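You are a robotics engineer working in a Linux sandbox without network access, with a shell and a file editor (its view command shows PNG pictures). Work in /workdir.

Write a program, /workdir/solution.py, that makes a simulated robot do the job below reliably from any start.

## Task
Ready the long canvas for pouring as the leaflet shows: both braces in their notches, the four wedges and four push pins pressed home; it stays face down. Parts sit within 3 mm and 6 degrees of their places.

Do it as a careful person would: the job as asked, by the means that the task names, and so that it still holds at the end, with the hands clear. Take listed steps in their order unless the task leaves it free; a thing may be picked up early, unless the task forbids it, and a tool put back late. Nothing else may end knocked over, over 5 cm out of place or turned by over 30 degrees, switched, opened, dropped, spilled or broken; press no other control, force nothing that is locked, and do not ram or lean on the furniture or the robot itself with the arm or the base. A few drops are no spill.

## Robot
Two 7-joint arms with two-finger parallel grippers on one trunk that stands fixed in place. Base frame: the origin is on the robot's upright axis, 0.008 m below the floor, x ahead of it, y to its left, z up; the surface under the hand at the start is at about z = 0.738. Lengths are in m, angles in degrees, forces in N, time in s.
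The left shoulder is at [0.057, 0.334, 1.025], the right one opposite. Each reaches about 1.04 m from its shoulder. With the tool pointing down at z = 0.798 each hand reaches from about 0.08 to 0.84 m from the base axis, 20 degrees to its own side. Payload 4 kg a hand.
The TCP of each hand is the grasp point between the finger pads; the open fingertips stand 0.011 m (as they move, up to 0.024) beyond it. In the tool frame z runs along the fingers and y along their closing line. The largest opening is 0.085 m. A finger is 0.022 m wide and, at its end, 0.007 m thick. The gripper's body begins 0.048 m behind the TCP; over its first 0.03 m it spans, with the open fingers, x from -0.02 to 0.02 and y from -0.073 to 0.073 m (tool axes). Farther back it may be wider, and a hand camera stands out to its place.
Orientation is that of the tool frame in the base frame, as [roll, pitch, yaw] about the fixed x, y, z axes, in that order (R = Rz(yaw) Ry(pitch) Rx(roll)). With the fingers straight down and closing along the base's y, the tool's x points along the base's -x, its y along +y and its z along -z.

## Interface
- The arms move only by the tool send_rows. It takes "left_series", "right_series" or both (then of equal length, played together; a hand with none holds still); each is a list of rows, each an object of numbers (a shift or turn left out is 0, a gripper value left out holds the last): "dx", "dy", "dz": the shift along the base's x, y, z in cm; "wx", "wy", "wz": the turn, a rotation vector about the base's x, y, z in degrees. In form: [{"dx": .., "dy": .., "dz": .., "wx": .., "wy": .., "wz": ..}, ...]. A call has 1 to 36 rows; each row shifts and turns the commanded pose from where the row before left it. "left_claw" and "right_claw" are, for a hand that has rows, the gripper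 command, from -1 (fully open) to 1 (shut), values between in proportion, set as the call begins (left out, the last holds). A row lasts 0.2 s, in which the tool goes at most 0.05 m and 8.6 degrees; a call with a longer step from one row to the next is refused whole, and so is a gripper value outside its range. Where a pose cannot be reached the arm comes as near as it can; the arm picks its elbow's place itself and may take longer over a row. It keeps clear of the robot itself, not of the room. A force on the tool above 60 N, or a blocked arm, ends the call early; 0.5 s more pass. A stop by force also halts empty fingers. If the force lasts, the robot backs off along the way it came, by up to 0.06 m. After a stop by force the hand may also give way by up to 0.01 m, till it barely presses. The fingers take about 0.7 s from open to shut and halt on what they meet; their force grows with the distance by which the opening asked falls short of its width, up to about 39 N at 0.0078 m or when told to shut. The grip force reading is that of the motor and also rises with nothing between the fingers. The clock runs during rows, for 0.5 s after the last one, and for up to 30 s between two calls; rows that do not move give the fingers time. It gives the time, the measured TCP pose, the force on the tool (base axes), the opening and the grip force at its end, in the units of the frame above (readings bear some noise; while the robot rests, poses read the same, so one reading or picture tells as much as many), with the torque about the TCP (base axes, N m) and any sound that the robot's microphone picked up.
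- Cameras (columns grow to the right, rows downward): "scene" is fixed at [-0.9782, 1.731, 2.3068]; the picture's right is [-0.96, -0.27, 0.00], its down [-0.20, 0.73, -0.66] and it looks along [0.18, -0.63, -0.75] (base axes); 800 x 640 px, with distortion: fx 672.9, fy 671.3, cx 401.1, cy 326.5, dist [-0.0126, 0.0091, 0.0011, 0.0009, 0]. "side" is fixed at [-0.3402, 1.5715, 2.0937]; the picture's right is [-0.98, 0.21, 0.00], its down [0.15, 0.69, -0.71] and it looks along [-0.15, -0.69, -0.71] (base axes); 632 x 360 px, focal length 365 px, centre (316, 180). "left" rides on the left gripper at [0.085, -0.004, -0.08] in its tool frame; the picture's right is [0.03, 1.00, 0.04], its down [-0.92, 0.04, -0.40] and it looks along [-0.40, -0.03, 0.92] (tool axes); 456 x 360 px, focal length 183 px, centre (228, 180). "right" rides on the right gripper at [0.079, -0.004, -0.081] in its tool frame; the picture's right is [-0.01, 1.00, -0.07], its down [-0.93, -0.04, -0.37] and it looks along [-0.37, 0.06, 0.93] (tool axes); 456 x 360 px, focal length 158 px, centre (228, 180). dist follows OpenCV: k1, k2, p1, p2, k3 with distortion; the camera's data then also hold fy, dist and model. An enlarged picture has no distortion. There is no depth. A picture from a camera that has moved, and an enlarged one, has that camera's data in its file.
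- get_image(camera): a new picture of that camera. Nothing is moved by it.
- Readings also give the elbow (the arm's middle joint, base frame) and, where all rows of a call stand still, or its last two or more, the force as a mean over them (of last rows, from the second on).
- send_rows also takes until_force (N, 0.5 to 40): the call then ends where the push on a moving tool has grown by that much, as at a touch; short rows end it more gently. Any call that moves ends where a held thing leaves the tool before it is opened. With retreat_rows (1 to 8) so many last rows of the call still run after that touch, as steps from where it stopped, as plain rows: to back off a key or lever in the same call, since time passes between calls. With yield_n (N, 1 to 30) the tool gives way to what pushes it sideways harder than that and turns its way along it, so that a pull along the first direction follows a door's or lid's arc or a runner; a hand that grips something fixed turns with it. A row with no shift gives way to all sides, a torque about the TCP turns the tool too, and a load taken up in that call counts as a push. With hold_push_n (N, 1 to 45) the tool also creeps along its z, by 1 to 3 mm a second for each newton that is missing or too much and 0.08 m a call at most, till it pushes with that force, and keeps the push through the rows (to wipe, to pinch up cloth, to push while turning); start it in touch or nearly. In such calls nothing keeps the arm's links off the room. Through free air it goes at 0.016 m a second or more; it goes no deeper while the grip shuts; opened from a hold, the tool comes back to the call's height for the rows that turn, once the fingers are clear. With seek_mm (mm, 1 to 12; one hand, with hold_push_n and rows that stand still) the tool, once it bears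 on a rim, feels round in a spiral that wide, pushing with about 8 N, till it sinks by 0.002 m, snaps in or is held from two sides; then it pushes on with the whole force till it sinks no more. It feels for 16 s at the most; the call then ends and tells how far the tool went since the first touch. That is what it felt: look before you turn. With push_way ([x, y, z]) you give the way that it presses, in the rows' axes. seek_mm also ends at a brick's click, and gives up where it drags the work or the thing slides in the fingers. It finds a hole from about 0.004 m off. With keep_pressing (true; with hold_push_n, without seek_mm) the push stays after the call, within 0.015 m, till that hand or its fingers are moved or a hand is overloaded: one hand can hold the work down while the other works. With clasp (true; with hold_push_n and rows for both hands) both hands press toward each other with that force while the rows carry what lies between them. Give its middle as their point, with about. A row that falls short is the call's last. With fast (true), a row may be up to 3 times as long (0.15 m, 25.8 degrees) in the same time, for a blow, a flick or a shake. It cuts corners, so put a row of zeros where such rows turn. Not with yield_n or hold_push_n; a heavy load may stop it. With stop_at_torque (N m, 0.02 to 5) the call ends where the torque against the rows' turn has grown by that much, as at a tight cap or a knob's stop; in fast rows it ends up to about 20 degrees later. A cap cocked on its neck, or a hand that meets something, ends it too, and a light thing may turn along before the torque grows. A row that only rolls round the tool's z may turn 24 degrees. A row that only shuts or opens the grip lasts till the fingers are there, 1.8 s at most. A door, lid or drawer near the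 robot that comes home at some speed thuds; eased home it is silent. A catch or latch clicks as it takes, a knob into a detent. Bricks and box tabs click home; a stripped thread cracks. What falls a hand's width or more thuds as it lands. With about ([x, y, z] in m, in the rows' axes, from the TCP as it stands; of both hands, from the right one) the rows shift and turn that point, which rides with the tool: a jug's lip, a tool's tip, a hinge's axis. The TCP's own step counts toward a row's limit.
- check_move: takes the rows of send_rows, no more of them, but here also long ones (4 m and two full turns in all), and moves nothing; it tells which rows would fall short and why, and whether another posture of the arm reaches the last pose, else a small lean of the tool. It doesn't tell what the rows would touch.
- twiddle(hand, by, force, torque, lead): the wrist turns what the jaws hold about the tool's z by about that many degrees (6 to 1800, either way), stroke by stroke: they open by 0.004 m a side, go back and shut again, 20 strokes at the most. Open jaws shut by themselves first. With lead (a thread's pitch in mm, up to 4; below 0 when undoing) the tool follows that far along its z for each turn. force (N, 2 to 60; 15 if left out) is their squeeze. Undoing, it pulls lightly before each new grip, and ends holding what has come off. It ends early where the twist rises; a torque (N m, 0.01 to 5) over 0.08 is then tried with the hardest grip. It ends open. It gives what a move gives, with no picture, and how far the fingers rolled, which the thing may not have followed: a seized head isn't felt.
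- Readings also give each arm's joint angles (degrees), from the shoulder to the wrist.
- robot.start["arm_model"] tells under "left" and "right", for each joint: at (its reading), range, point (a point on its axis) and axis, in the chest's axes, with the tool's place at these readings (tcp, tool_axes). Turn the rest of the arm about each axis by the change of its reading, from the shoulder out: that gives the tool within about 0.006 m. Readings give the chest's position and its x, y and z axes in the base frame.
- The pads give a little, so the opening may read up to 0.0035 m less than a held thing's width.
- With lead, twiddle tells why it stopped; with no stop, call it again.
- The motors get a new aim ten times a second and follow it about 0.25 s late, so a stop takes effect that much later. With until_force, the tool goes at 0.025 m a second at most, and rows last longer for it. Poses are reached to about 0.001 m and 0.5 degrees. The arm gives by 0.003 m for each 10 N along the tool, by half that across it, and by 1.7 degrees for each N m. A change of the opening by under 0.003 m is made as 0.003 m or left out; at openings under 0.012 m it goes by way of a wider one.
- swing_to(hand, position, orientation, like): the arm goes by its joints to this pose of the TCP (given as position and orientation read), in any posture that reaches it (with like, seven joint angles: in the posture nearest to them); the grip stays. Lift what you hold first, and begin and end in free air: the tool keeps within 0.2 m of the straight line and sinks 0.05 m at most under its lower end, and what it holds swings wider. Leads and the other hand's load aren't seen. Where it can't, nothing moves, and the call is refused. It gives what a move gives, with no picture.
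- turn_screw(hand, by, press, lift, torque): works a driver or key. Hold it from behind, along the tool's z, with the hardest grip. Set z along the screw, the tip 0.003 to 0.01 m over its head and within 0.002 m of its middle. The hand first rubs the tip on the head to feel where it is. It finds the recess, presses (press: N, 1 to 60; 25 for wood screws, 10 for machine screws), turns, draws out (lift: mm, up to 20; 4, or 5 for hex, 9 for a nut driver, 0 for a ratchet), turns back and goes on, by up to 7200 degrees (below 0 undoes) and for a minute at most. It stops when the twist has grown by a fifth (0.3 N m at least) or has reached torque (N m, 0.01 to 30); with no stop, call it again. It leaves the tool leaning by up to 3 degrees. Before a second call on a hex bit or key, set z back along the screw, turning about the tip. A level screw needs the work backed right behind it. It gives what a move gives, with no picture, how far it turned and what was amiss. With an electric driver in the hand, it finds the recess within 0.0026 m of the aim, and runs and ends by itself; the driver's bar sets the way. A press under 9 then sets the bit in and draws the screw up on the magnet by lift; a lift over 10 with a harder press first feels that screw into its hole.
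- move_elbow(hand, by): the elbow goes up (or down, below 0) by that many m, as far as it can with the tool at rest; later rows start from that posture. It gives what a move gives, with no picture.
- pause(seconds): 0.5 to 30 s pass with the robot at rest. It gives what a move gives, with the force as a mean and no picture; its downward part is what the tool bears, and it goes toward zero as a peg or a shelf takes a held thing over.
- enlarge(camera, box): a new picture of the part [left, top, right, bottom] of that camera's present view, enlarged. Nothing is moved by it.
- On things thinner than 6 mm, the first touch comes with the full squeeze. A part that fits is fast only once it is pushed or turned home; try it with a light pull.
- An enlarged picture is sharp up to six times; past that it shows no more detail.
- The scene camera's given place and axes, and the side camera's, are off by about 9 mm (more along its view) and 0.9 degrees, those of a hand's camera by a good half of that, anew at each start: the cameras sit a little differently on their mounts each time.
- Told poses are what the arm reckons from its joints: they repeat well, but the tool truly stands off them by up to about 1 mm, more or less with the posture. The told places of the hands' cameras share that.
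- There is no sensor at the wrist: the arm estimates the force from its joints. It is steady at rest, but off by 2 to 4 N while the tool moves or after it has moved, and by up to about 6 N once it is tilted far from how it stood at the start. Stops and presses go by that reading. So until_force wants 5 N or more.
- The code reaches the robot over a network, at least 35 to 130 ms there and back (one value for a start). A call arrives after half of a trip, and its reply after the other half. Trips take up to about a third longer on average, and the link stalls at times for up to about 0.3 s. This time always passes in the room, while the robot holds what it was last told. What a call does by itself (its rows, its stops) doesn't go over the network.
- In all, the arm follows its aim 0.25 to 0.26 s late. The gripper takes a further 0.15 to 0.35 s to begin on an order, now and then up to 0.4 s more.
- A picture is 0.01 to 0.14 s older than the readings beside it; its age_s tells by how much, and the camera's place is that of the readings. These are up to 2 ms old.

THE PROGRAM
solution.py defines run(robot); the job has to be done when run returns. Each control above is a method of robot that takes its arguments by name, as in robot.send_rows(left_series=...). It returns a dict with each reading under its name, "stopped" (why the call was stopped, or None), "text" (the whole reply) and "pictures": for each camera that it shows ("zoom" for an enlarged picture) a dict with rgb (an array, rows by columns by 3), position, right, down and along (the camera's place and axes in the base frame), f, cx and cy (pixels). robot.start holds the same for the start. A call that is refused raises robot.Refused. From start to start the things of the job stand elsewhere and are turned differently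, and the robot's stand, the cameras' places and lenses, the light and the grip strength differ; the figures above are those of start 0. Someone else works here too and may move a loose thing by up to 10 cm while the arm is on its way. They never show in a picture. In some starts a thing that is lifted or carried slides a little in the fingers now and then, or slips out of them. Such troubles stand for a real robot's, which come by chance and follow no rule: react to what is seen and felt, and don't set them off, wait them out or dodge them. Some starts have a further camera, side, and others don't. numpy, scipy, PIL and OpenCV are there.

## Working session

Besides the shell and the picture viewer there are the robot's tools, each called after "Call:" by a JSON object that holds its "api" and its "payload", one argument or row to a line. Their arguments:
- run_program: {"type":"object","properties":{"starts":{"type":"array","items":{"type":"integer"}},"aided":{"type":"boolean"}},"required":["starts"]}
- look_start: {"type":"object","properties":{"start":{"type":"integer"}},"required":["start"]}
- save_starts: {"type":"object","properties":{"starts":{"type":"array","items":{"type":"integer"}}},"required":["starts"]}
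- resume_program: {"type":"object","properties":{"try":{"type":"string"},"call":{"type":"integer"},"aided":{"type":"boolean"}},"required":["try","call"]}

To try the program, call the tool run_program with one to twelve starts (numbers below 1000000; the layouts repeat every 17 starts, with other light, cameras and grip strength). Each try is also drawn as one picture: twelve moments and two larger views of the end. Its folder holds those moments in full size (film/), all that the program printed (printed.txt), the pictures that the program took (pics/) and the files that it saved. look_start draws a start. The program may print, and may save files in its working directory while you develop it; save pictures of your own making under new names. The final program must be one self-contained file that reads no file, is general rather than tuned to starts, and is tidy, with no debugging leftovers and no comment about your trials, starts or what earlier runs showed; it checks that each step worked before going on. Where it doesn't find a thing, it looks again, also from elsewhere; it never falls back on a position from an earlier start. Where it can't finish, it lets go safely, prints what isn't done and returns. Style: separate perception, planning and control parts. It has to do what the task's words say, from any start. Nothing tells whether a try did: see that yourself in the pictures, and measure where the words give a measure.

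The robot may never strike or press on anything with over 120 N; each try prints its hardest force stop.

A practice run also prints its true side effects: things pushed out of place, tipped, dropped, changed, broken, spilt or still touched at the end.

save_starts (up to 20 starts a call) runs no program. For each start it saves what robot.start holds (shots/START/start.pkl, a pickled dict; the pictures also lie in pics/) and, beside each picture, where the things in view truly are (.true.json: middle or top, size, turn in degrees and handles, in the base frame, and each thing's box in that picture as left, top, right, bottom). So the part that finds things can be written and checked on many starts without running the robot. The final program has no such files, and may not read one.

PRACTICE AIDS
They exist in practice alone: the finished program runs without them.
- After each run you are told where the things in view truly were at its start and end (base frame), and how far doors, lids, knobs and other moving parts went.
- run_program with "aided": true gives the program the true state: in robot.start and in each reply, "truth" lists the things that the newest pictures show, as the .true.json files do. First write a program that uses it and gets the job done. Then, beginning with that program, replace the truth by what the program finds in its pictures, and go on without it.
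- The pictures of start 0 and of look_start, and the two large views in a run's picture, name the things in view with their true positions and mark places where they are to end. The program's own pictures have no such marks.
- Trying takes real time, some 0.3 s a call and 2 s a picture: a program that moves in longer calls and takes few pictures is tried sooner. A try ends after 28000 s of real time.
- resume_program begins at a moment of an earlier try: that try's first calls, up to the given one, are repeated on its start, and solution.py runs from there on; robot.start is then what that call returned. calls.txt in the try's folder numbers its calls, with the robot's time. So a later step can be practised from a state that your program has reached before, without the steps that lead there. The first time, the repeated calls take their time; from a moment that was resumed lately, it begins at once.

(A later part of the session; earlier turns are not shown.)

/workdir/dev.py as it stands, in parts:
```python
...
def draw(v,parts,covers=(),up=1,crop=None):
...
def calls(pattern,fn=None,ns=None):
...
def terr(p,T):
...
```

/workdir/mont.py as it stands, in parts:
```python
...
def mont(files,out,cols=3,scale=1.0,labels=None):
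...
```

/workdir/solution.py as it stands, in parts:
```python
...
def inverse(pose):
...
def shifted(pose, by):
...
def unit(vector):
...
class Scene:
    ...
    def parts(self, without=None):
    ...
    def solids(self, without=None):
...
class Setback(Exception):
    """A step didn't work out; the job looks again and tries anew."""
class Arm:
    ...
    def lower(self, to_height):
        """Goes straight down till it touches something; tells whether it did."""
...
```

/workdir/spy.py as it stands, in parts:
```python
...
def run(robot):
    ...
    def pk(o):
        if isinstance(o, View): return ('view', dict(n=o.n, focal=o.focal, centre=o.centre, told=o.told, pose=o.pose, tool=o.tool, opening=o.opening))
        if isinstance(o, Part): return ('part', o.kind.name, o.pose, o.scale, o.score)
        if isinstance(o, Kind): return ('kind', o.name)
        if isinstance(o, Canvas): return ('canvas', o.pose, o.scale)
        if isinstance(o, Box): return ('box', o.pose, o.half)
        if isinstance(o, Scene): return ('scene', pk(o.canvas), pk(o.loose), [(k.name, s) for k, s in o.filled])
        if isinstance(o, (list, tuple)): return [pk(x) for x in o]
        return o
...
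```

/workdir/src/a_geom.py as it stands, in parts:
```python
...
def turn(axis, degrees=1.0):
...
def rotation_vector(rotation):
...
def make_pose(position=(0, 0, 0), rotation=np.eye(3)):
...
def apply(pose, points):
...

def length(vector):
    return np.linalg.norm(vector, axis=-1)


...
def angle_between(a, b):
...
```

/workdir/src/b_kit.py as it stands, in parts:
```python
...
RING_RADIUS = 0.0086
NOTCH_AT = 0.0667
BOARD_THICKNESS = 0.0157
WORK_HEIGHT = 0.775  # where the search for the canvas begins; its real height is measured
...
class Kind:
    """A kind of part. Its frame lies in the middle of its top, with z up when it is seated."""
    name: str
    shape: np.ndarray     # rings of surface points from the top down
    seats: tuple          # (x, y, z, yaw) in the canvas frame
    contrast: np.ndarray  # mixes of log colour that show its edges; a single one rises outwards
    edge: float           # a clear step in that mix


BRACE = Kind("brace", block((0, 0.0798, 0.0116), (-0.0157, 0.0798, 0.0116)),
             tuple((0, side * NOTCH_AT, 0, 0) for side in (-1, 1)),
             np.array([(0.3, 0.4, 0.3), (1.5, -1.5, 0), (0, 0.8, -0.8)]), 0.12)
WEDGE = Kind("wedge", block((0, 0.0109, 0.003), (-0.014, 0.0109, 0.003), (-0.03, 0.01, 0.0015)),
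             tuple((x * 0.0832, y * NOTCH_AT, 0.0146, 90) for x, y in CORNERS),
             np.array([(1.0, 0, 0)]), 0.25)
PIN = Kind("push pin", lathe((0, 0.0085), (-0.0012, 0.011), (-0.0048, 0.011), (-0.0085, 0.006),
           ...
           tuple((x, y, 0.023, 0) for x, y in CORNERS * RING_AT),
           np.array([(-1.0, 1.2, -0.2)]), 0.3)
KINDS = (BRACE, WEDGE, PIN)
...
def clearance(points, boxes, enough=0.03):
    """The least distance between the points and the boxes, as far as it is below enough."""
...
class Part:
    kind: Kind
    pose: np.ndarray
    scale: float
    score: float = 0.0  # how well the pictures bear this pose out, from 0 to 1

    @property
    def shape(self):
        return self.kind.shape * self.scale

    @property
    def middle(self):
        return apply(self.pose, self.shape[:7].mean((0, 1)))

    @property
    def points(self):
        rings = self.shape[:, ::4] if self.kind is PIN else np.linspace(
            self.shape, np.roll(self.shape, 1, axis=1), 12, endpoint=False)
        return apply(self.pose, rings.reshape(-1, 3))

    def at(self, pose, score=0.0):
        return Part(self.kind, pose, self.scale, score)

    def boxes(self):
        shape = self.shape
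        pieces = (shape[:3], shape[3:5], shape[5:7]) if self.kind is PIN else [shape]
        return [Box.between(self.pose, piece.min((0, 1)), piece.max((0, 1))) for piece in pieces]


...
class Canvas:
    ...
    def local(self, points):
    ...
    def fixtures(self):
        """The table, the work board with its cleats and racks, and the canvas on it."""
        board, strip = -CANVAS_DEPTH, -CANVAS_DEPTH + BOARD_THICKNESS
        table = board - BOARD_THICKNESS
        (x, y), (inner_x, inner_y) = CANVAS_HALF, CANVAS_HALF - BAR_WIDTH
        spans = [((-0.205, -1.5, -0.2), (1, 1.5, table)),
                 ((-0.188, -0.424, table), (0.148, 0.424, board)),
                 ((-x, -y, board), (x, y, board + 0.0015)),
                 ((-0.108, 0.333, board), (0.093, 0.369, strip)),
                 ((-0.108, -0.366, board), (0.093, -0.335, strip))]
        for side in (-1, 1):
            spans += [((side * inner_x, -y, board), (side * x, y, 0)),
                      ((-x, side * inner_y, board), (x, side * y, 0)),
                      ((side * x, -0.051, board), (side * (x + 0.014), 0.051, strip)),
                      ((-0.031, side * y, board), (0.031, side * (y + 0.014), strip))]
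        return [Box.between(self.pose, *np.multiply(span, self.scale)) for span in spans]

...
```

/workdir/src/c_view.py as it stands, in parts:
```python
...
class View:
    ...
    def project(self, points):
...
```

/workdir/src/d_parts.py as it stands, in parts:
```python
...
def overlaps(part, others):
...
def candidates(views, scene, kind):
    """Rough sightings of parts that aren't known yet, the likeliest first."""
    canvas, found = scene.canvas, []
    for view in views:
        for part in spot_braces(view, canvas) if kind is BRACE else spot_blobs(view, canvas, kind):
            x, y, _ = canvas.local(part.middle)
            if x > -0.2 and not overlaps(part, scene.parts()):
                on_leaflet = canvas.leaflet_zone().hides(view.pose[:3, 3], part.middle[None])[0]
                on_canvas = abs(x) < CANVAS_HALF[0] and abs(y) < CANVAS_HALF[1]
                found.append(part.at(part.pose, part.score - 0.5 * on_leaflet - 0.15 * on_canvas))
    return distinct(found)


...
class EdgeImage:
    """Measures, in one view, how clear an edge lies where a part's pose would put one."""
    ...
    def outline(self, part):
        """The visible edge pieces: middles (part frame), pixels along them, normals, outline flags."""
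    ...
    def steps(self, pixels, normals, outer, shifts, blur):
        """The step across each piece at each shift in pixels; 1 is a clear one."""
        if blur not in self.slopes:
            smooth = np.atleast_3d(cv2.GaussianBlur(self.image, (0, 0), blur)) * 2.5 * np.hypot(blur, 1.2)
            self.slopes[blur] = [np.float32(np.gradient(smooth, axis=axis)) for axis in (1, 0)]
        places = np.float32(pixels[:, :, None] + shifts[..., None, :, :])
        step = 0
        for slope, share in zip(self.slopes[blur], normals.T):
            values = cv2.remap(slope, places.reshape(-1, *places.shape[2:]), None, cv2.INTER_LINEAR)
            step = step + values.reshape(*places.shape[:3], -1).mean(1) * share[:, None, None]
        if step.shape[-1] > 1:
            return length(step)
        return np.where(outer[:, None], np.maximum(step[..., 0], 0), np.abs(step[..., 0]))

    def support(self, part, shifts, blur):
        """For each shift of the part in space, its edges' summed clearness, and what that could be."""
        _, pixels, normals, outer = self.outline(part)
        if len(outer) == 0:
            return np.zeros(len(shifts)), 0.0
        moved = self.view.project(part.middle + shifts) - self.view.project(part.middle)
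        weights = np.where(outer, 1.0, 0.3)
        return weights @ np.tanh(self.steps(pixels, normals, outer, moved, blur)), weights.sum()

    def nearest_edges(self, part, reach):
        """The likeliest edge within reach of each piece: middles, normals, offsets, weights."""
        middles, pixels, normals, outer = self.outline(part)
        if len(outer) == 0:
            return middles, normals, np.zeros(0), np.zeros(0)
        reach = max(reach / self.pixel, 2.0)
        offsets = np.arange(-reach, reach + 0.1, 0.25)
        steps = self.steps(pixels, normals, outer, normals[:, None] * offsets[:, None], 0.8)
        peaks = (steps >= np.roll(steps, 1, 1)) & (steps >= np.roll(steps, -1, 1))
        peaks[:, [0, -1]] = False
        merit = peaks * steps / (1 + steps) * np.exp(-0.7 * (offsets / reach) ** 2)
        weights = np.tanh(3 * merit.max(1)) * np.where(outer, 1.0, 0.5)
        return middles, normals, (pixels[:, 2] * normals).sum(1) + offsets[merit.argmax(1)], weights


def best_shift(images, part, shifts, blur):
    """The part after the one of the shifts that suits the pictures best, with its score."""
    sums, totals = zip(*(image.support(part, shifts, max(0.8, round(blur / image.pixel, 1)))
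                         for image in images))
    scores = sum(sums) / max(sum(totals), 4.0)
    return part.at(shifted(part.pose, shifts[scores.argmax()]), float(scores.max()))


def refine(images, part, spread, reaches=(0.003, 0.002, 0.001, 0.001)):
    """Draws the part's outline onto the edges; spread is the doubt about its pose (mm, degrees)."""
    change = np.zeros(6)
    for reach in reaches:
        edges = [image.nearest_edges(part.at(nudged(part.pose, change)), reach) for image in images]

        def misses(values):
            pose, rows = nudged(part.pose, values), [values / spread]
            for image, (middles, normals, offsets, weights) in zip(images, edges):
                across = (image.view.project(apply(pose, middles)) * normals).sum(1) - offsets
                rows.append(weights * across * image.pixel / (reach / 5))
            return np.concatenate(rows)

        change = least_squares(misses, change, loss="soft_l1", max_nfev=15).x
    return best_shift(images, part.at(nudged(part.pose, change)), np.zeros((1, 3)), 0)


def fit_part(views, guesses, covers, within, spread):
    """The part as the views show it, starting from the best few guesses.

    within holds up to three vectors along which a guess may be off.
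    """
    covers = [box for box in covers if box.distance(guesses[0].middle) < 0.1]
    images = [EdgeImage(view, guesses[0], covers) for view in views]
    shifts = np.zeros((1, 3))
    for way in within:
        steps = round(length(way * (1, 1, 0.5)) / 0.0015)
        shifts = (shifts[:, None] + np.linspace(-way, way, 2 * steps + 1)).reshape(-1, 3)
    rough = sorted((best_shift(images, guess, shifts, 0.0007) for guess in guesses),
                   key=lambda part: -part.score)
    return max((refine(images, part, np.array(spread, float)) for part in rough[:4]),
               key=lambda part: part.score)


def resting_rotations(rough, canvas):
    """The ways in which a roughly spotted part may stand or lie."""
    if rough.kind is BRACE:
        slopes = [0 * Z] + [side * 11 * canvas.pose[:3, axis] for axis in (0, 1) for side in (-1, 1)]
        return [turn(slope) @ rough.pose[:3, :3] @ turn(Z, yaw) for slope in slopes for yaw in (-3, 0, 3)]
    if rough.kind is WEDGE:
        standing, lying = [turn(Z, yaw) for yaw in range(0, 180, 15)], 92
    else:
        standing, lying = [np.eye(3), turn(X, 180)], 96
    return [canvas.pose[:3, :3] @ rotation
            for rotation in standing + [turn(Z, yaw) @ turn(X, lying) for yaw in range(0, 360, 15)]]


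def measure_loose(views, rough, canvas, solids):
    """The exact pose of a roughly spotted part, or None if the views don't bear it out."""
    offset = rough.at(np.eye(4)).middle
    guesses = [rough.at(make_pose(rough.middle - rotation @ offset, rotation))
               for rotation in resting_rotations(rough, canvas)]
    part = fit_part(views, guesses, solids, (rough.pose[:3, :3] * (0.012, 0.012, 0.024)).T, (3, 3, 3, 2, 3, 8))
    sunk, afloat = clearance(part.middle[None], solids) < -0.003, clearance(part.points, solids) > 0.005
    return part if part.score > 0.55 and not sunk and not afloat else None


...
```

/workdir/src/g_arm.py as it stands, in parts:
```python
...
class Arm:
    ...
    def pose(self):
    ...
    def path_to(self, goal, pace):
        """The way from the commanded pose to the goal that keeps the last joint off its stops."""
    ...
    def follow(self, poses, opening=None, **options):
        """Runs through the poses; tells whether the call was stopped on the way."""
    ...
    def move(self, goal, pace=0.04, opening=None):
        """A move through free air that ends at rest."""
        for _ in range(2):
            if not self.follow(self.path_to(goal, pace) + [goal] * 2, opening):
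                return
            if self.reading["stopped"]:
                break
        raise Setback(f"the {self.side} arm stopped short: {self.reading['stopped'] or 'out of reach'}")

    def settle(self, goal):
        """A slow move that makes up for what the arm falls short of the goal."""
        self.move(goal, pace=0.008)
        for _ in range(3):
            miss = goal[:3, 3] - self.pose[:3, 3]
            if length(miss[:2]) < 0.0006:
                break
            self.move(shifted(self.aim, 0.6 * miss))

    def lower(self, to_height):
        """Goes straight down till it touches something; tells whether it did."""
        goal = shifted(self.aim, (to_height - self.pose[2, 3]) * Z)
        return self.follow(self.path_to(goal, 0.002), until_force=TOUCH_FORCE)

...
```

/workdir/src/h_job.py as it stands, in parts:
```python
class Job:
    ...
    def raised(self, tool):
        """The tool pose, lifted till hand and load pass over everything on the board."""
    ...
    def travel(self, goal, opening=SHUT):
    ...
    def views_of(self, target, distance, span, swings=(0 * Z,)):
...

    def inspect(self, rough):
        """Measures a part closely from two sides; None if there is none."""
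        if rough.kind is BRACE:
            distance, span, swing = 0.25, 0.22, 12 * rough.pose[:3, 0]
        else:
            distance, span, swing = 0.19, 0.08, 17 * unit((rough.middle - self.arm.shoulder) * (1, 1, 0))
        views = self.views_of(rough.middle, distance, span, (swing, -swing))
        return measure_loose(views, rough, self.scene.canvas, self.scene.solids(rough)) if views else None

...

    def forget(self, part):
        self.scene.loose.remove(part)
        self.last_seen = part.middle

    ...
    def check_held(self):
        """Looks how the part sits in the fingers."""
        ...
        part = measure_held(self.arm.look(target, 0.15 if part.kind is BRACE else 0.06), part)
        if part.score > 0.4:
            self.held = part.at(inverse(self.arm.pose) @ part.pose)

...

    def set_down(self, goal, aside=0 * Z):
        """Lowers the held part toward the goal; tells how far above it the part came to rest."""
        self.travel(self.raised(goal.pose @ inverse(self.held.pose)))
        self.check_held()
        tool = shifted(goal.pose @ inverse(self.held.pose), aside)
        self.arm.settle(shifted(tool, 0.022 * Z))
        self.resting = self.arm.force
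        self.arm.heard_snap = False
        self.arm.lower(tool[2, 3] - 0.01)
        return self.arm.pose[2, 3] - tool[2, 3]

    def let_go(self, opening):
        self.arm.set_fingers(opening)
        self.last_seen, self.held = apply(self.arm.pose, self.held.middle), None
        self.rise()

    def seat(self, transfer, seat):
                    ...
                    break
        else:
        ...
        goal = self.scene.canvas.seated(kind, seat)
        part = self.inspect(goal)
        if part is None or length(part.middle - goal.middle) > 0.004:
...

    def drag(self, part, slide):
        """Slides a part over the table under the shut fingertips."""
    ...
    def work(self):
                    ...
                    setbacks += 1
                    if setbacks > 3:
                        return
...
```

View /workdir/v/a.png

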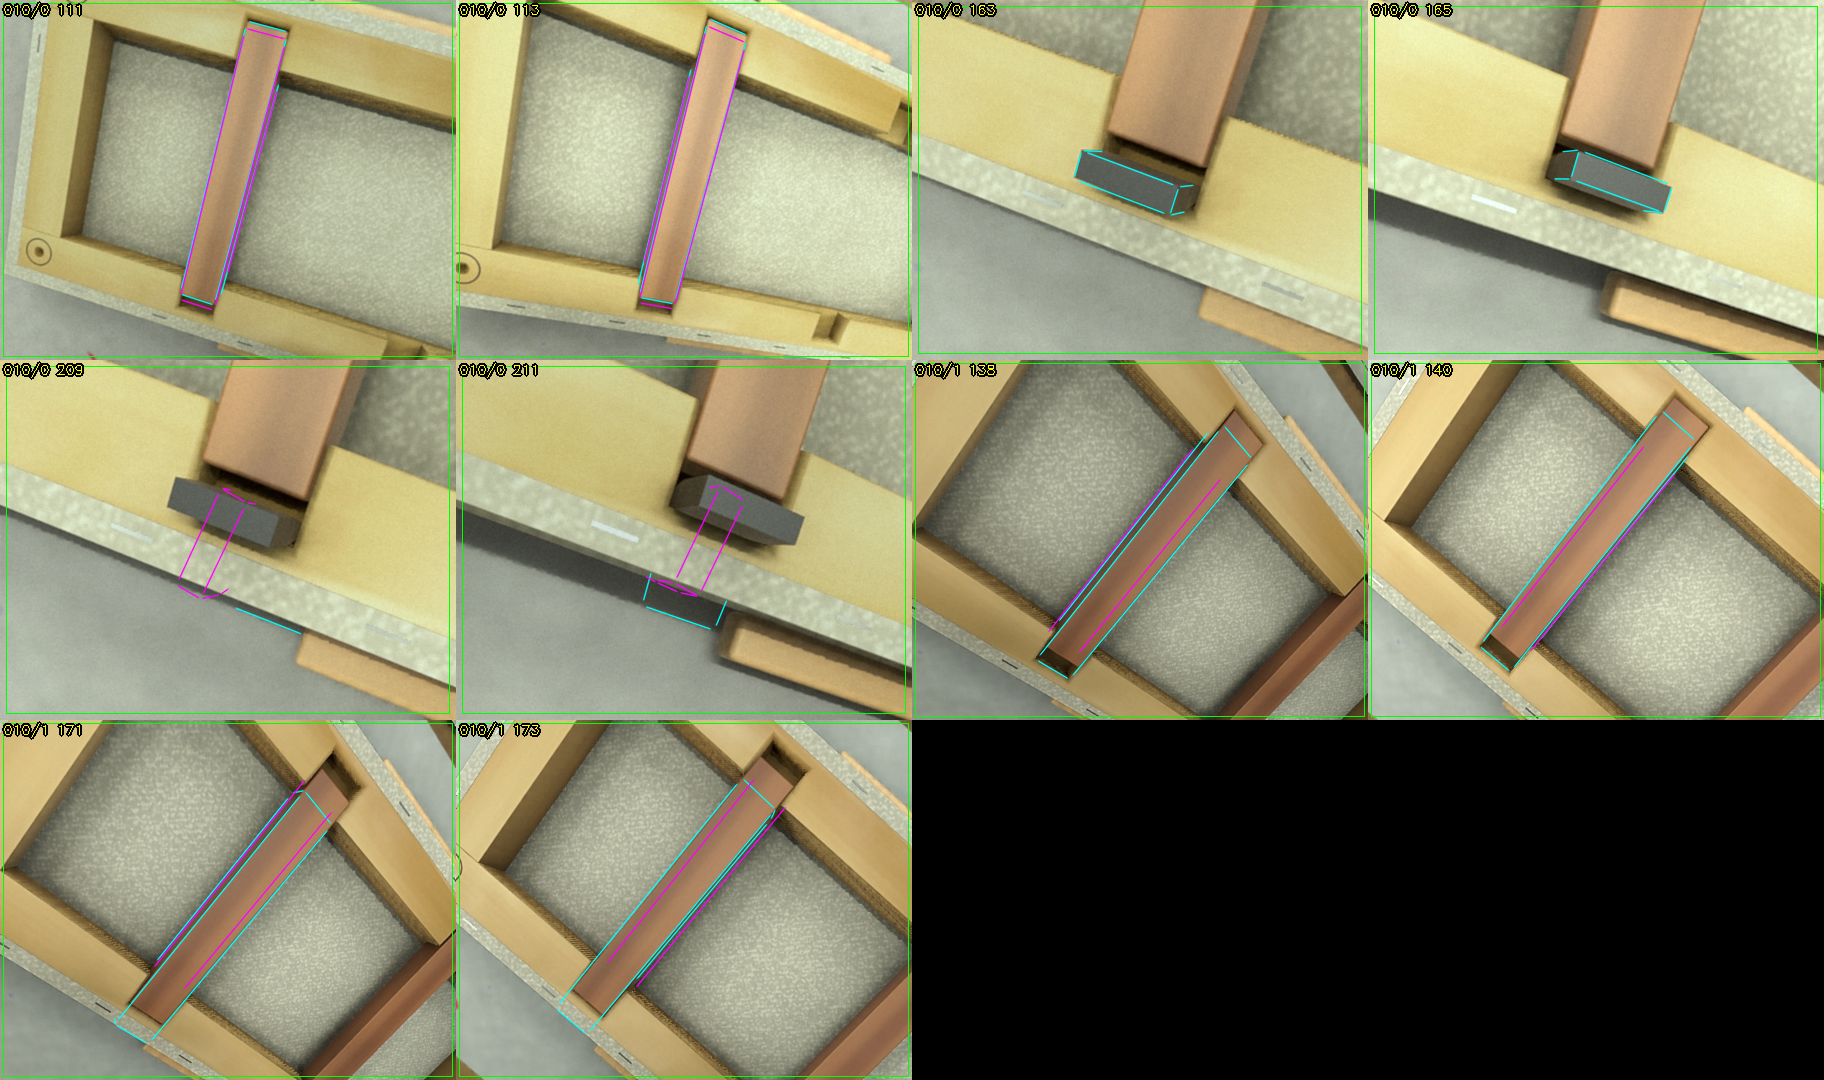

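```bash
cd /workdir && cat > ed.py <<'EOF'
def sub(path,a,b,n=1):
    path='/workdir/src/'+path; s=open(path).read(); assert s.count(a)>=1,(path,a); open(path,'w').write(s.replace(a,b,n))
def between(path,a,b,new):
    path='/workdir/src/'+path; s=open(path).read(); i=s.index(a); j=s.index(b,i+1) if b else len(s); open(path,'w').write(s[:i]+new+s[j:])
EOF
python3 - <<'EOF'
from ed import *
sub('b_kit.py','''            spans += [((side * inner_x, -y, board), (side * x, y, 0)),
''','''            spans += [((side * inner_x, low, board), (side * x, high, 0)) for low, high in (
                (-y, -far), (-near, near), (far, y))]
            spans += [((side * inner_x, -y, board), (side * x, y, -NOTCH_DEPTH)),
                      ((side * NOTCH_END, -y, board), (side * x, y, 0)),
''')
sub('b_kit.py','''        spans = [((-0.205''','''        near, far = NOTCH_AT - NOTCH_WIDTH / 2, NOTCH_AT + NOTCH_WIDTH / 2
        spans = [((-0.205''')
sub('b_kit.py','NOTCH_AT = 0.0667\n','NOTCH_AT, NOTCH_WIDTH, NOTCH_DEPTH, NOTCH_END = 0.0667, 0.0245, 0.0157, 0.0863\n')
sub('b_kit.py','''from 0 to 1
''','''from 0 to 1
    sight: tuple = (0, 0, 1)  # of a rough sighting: the line along which it may be off
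''')
sub('d_parts.py','''                found.append(part.at(part.pose, part.score - 0.5 * on_leaflet - 0.15 * on_canvas))
''','''                part.score -= 0.5 * on_leaflet + 0.15 * on_canvas
                part.sight = view.pose[:3, 3] - part.middle
                found.append(part)
''')
between('d_parts.py','    def support(','    def nearest_edges','''    def support(self, part, shifts, blur):
        """For each shift of the part in space, its edges' summed clearness, and what that could be."""
        middles, pixels, normals, outer = self.outline(part)
        if len(outer) == 0:
            return np.zeros(len(shifts)), 0.0
        middles = apply(part.pose, middles)[:, None]
        moved = self.view.project(middles + shifts) - self.view.project(middles)
        weights = np.where(outer, 1.0, 0.3)
        return weights @ np.tanh(self.steps(pixels, normals, outer, moved, blur)), weights.sum()

''')
sub('d_parts.py','scores = sum(sums) / max(sum(totals), 4.0)','scores = sum(sums) / (sum(totals) + 3 * len(images))')
sub('d_parts.py','shifts[..., None, :, :]','shifts[:, None]')
between('d_parts.py','def fit_part','def resting_rotations','''def shift_grid(within):
    shifts = np.zeros((1, 3))
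    for way in within:
        steps = round(length(way * (1, 1, 0.5)) / 0.0015)
        shifts = (shifts[:, None] + np.linspace(-way, way, 2 * steps + 1)).reshape(-1, 3)
    return shifts


def fit_part(views, guesses, covers, within, doubt, plausible=bool):
    """The part as the views show it, starting from the best few guesses; None if none is plausible.

    within holds the vectors along which a guess may be off, the least certain first.
    """
    central = guesses[len(guesses) // 2]
    covers = [box for box in covers if clearance(central.points, [box], 0.05) < 0.05]
    images = [EdgeImage(view, central, covers) for view in views]
    rough = sorted((best_shift(images, guess, shift_grid(within), 0.0007) for guess in guesses),
                   key=lambda part: -part.score)
    fine = []
    for part in itertools.islice(filter(plausible, rough), 6):
        part = best_shift(images, refine(images, part, doubt), shift_grid(within[:1]), 0.0005)
        fine.append(refine(images, part, doubt, reaches=(0.0015, 0.001)))
    return max(filter(plausible, fine), key=lambda part: part.score, default=None)


''')
sub('d_parts.py','def refine(images, part, spread,','def refine(images, part, doubt,')
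sub('d_parts.py','spread is the doubt about its pose (mm, degrees)','doubt tells how far its pose may be off (mm, degrees)')
sub('d_parts.py','values / spread','values / doubt')
between('d_parts.py','def measure_loose',None,'''def at_rest(part, solids):
    """Whether the part neither floats nor sinks into anything; an upright one may stand in a hole."""
    points = part.points
    upright = part.kind is not BRACE and part.pose[2, 2] > 0.9
    body = points[points[:, 2] > part.middle[2]] if upright else points
    return clearance(points, solids) < 0.005 and clearance(body, solids) > -0.004


def measure_loose(views, rough, canvas, solids):
    """The exact pose of a roughly spotted part, or None if the views don't bear it out."""
    offset, height = rough.at(np.eye(4)).middle, canvas.local(rough.middle)[2]
    guesses = [rough.at(make_pose(rough.middle + np.divide(rough.sight, rough.sight[2]) * (level - height)
                                  - rotation @ offset, rotation))
               for level in (-0.038, -0.023, -0.008, 0.007) for rotation in resting_rotations(rough, canvas)]
    within = rough.pose[:3, :3] * ((0.018, 0.009, 0.006) if rough.kind is BRACE else (0.009, 0.009, 0.006))
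    part = fit_part(views, guesses, solids, within.T, rough.kind.doubt, lambda part: at_rest(part, solids))
    return part if part and part.score > 0.5 else None


def measure_seated(views, part, solids):
    """A part in or close to its seat, or None if the views show none there."""
    seen = fit_part(views, [part], solids, (part.pose[:3, :3] * (0.0075, 0.003, 0.006)).T, part.kind.doubt)
    return seen if seen.score > 0.45 else None


def measure_again(view, part, solids):
    """The part where one more view shows it, or None if it is no longer about there."""
    seen = fit_part([view], [part], solids, 0.003 * part.pose[:3, :2].T, (1, 1, 0.3, 0.3, 0.3, 1))
    return seen if seen.score > 0.45 else None


def measure_held(view, part):
    """A held part as the hand's own camera shows it; it can slide and turn between the pads."""
    across = np.abs(view.tool[:3, 1] @ part.pose[:3, :3])
    doubt = np.r_[np.ones(3), 0.5 + across]
    slide = 0.02 * part.pose[:3, 0] if part.kind is BRACE else 0.006 * view.tool[:3, 2]
    return fit_part([view], [part], [], [slide], doubt)


''')
sub('b_kit.py','''    edge: float           # a clear step in that mix
''','''    edge: float           # a clear step in that mix
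    doubt: tuple          # how far it may be off a likely resting pose (mm, degrees)
''')
sub('b_kit.py','-0.8)]), 0.12)','-0.8)]), 0.12, (3, 3, 3, 0.3, 2, 4))')
sub('b_kit.py','0, 0)]), 0.25)','0, 0)]), 0.25, (3, 3, 3, 1, 2, 6))')
sub('b_kit.py','-0.2)]), 0.3)','-0.2)]), 0.3, (3, 3, 3, 5, 5, 1))')
sub('g_arm.py','''            if not self.follow(self.path_to(goal, pace) + [goal] * 2, opening):
                return
''','''            if not self.follow(self.path_to(goal, pace) + [goal] * 2, opening):
                self.aim = blend(self.aim, self.pose, 0.35)  # keeps the sum of the rows from straying
                return
''')
between('g_arm.py','    def settle','    def lower','''    def settle(self, goal):
        """A slow move that makes up for what the arm falls short of the goal."""
        for _ in range(5):
            self.move(goal, pace=0.008)
            if length((goal - self.pose)[:2, 3]) < 0.0006:
                break

''')
sub('a_geom.py','def length(','''def blend(first, second, share):
    swing = rotation_vector(second[:3, :3] @ first[:3, :3].T)
    return make_pose((first + share * (second - first))[:3, 3], turn(swing, share) @ first[:3, :3])


def length(''')
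EOF
cat > re.py.txt <<'EOF'
EOF
rm re.py.txt; cat > redo.py <<'EOF'
# re-run logged fits with the present code: redo.py pattern fn kind [threshold mm]
from dev import *
from multiprocessing import Pool
pat,fn,kind=sys.argv[1:4]; thr=float(sys.argv[4]) if len(sys.argv)>4 else 0
def one(d):
    rows=[]
    for e in calls(d[5:],fn):
        V,g=e['args'][:2]
        if kind not in g.kind.name: continue
        t0=time.time(); p=globals()[e['fn']](*e['args']); err,t=terr(p or g,e['truth'])
        tilt=angle_between(Z,p.pose[:3,2]) if p else 0
        tt=t['tilt'] if t else 0
        bad=(p is None and length(err)<25) or (p is not None and (length(err)>thr or abs(min(tilt,180-tilt)-min(tt,180-tt))>max(thr,3)))
        s='%s %d %s %s %s %s tilt %.1f/%s %.1fs'%(e['run'],e['n'],e['fn'][8:],g.kind.name[-5:],'%.2f'%p.score if p else None,err,tilt,tt,time.time()-t0)
        rows.append((bad,s,[draw(v,[p,g] if p else [g],e['args'][-1] if isinstance(e['args'][-1],list) else ()) for v in (V if isinstance(V,list) else [V])] if bad else [],e['fn'][8:]+' '+g.kind.name,p.score if p and not bad else None))
    return rows
R=sum(Pool(2).map(one,sorted(glob.glob('runs/'+pat))),[])
ims=[];labs=[]
for bad,s,im,_,_ in R:
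    if bad: print(s); ims+=im; labs+=[s[:50]]*len(im)
for k in sorted({r[3] for r in R}):
    sc=[r[4] for r in R if r[3]==k and r[4]]
    if sc: print(k,len(sc),'scores',np.percentile(sc,[0,5,50]).round(2))
if ims: mont(ims[:24],'v/a.png',6,.65,labs[:24])
EOF
sed -i "s/o.pose, o.scale, o.score)/o.pose, o.scale, o.score, o.sight)/" spy.py
python3 redo.py '010*' measure_ '' 3.5
```

```text
010/0 93 held brace 0.76 [-1.8  1.2  2.9] tilt 2.5/2 0.0s
010/0 113 loose brace None [-5.2  0.4  1.1] tilt 0.0/0 0.8s
010/0 138 loose brace None [-1.5  1.5  1.1] tilt 0.0/0 0.7s
010/0 165 loose wedge None [-1.1  0.6  0.5] tilt 0.0/0 0.6s
010/0 171 loose wedge None [ -1.8   0.5 -10.1] tilt 0.0/0 0.6s
010/0 211 loose wedge None [ -9.    3.  -10.1] tilt 0.0/0 0.7s
010/0 221 held wedge 0.50 [-1.6  1.2  2.9] tilt 1.5/1 0.0s
010/0 237 held wedge 0.64 [-0.3 -2.3 -1.5] tilt 0.3/4 0.0s
010/0 291 held wedge 0.70 [-0.9 -2.9 -2. ] tilt 1.4/2 0.0s
010/0 319 held wedge 0.38 [-0.9  0.7 -9.7] tilt 0.4/1 0.0s
010/0 327 held wedge 0.36 [-0.7 -2.6 -2.5] tilt 0.3/1 0.0s
010/1 89 held brace 0.76 [ 7.8 -1.  -0.7] tilt 0.5/2 0.0s
010/1 108 loose brace None [-0.6  0.4  0.4] tilt 0.0/0 0.8s
010/1 134 loose brace None [-4.6  0.5  0.4] tilt 0.0/0 0.8s
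010/1 140 loose brace None [ -0.2   1.2 -17.7] tilt 0.0/0 0.8s
010/1 142 again brace 0.83 [-6.5  2.1  1.6] tilt 1.5/0 0.0s
010/1 167 loose brace None [ 5.4 -0.9  0.4] tilt 0.0/0 0.8s
010/1 173 loose brace None [ -0.3  -0.4 -17.7] tilt 0.0/0 0.7s
010/1 175 again brace 0.72 [-10.6   3.6   2.6] tilt 2.7/0 0.0s
010/1 195 held brace 0.57 [ 0.7  1.1 -5. ] tilt 0.0/6 0.0s
010/1 227 loose brace 0.54 [-168.3  113.3  -40.4] tilt 0.8/0 1.2s
010/12 112 loose brace None [-5.1 -1.1  1. ] tilt 0.0/0 0.6s
010/12 118 loose brace None [ -0.   -1.2 -16.3] tilt 0.0/0 0.7s
010/12 120 again brace 0.86 [ 0.4 -1.9  2.9] tilt 12.5/0 0.0s
010/12 127 held brace 0.77 [-0.2 -2.1  1.7] tilt 0.5/7 0.0s
010/12 162 loose brace 0.62 [-19.5  -0.7  -4. ] tilt 12.7/89 0.9s
010/12 194 held brace 0.72 [ 0.3 -1.3 -4. ] tilt 1.0/4 0.0s
010/12 200 held brace 0.72 [-0.2  1.6  4.4] tilt 3.5/2 0.0s
010/12 213 again brace 0.73 [-0.9 -1.4  3.3] tilt 5.2/0 0.0s
010/12 220 held brace 0.78 [ 2.8 -3.   3.5] tilt 2.7/5 0.0s
again brace 7 scores [0.81 0.82 0.88]
again wedge 4 scores [0.71 0.72 0.77]
held brace 13 scores [0.7  0.71 0.75]
held wedge 7 scores [0.62 0.62 0.67]
loose brace 9 scores [0.86 0.86 0.89]
loose push pin 12 scores [0.75 0.76 0.82]
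loose wedge 14 scores [0.68 0.68 0.71]
```

```bash
cd /workdir && python3 - <<'EOF'
from ed import *
sub('d_parts.py','return part if part and part.score > 0.5 else None','return part if part and part.score > (0.7 if part.kind is BRACE else 0.52) else None')
between('h_job.py','    def inspect(','    def forget','''    def close_views(self, part):
        """Close pictures of a part from two sides."""
        if part.kind is BRACE:
            distance, span, swing = 0.25, 0.23, 12 * part.pose[:3, 0]
        else:
            distance, span, swing = 0.19, 0.09, 17 * unit((part.middle - self.arm.shoulder) * (1, 1, 0))
        return self.views_of(part.middle, distance, span, (swing, -swing))

    def add_loose(self, rough):
        views = self.close_views(rough)
        part = views and measure_loose(views, rough, self.scene.canvas, self.scene.solids())
        if part and not overlaps(part, self.scene.parts()):
            self.scene.loose.append(part)
            self.seen_by[part] = self.arm

''')
between('h_job.py','    def set_down','    def let_go','''    def set_down(self, goal, aside=0 * Z):
        """Lowers the held part toward the goal; tells how far above it the part came to rest."""
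        tool = goal.pose @ inverse(self.held.pose)
        over_cloth = -0.05 * tool[:3, 0] * (1, 1, 0) * (goal.kind is BRACE)  # a plain ground for its end
        self.travel(self.raised(shifted(tool, over_cloth)))
        self.check_held()
        tool = shifted(goal.pose @ inverse(self.held.pose), aside)
        self.arm.settle(shifted(tool, 0.022 * Z))
        self.resting = self.arm.force
        self.arm.heard_snap = False
        self.arm.lower(tool[2, 3] - 0.01)
        return self.arm.pose[2, 3] - tool[2, 3]

''')
between('h_job.py','''        part = self.inspect(goal)''','    def drag','''        part = measure_seated(self.close_views(goal), goal, self.scene.solids())
        if not arm.heard_snap:
            if part is None:
                raise Setback(f"the {kind.name} isn't in its place")
            if length((part.middle - goal.middle)[:2]) > 0.0018:
                self.scene.loose.append(part)
                self.seen_by[part] = arm
                raise Setback(f"the {kind.name} sits off its place")
        self.scene.filled.append((kind, seat))

''')
sub('h_job.py','if part.score > 0.4:','if part.score > 0.45:')
sub('h_job.py','setbacks > 3','setbacks > 2')
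EOF
cat src/*.py spy.py > solution.py; python3 -c "import solution"
```

```text
(no output)
```

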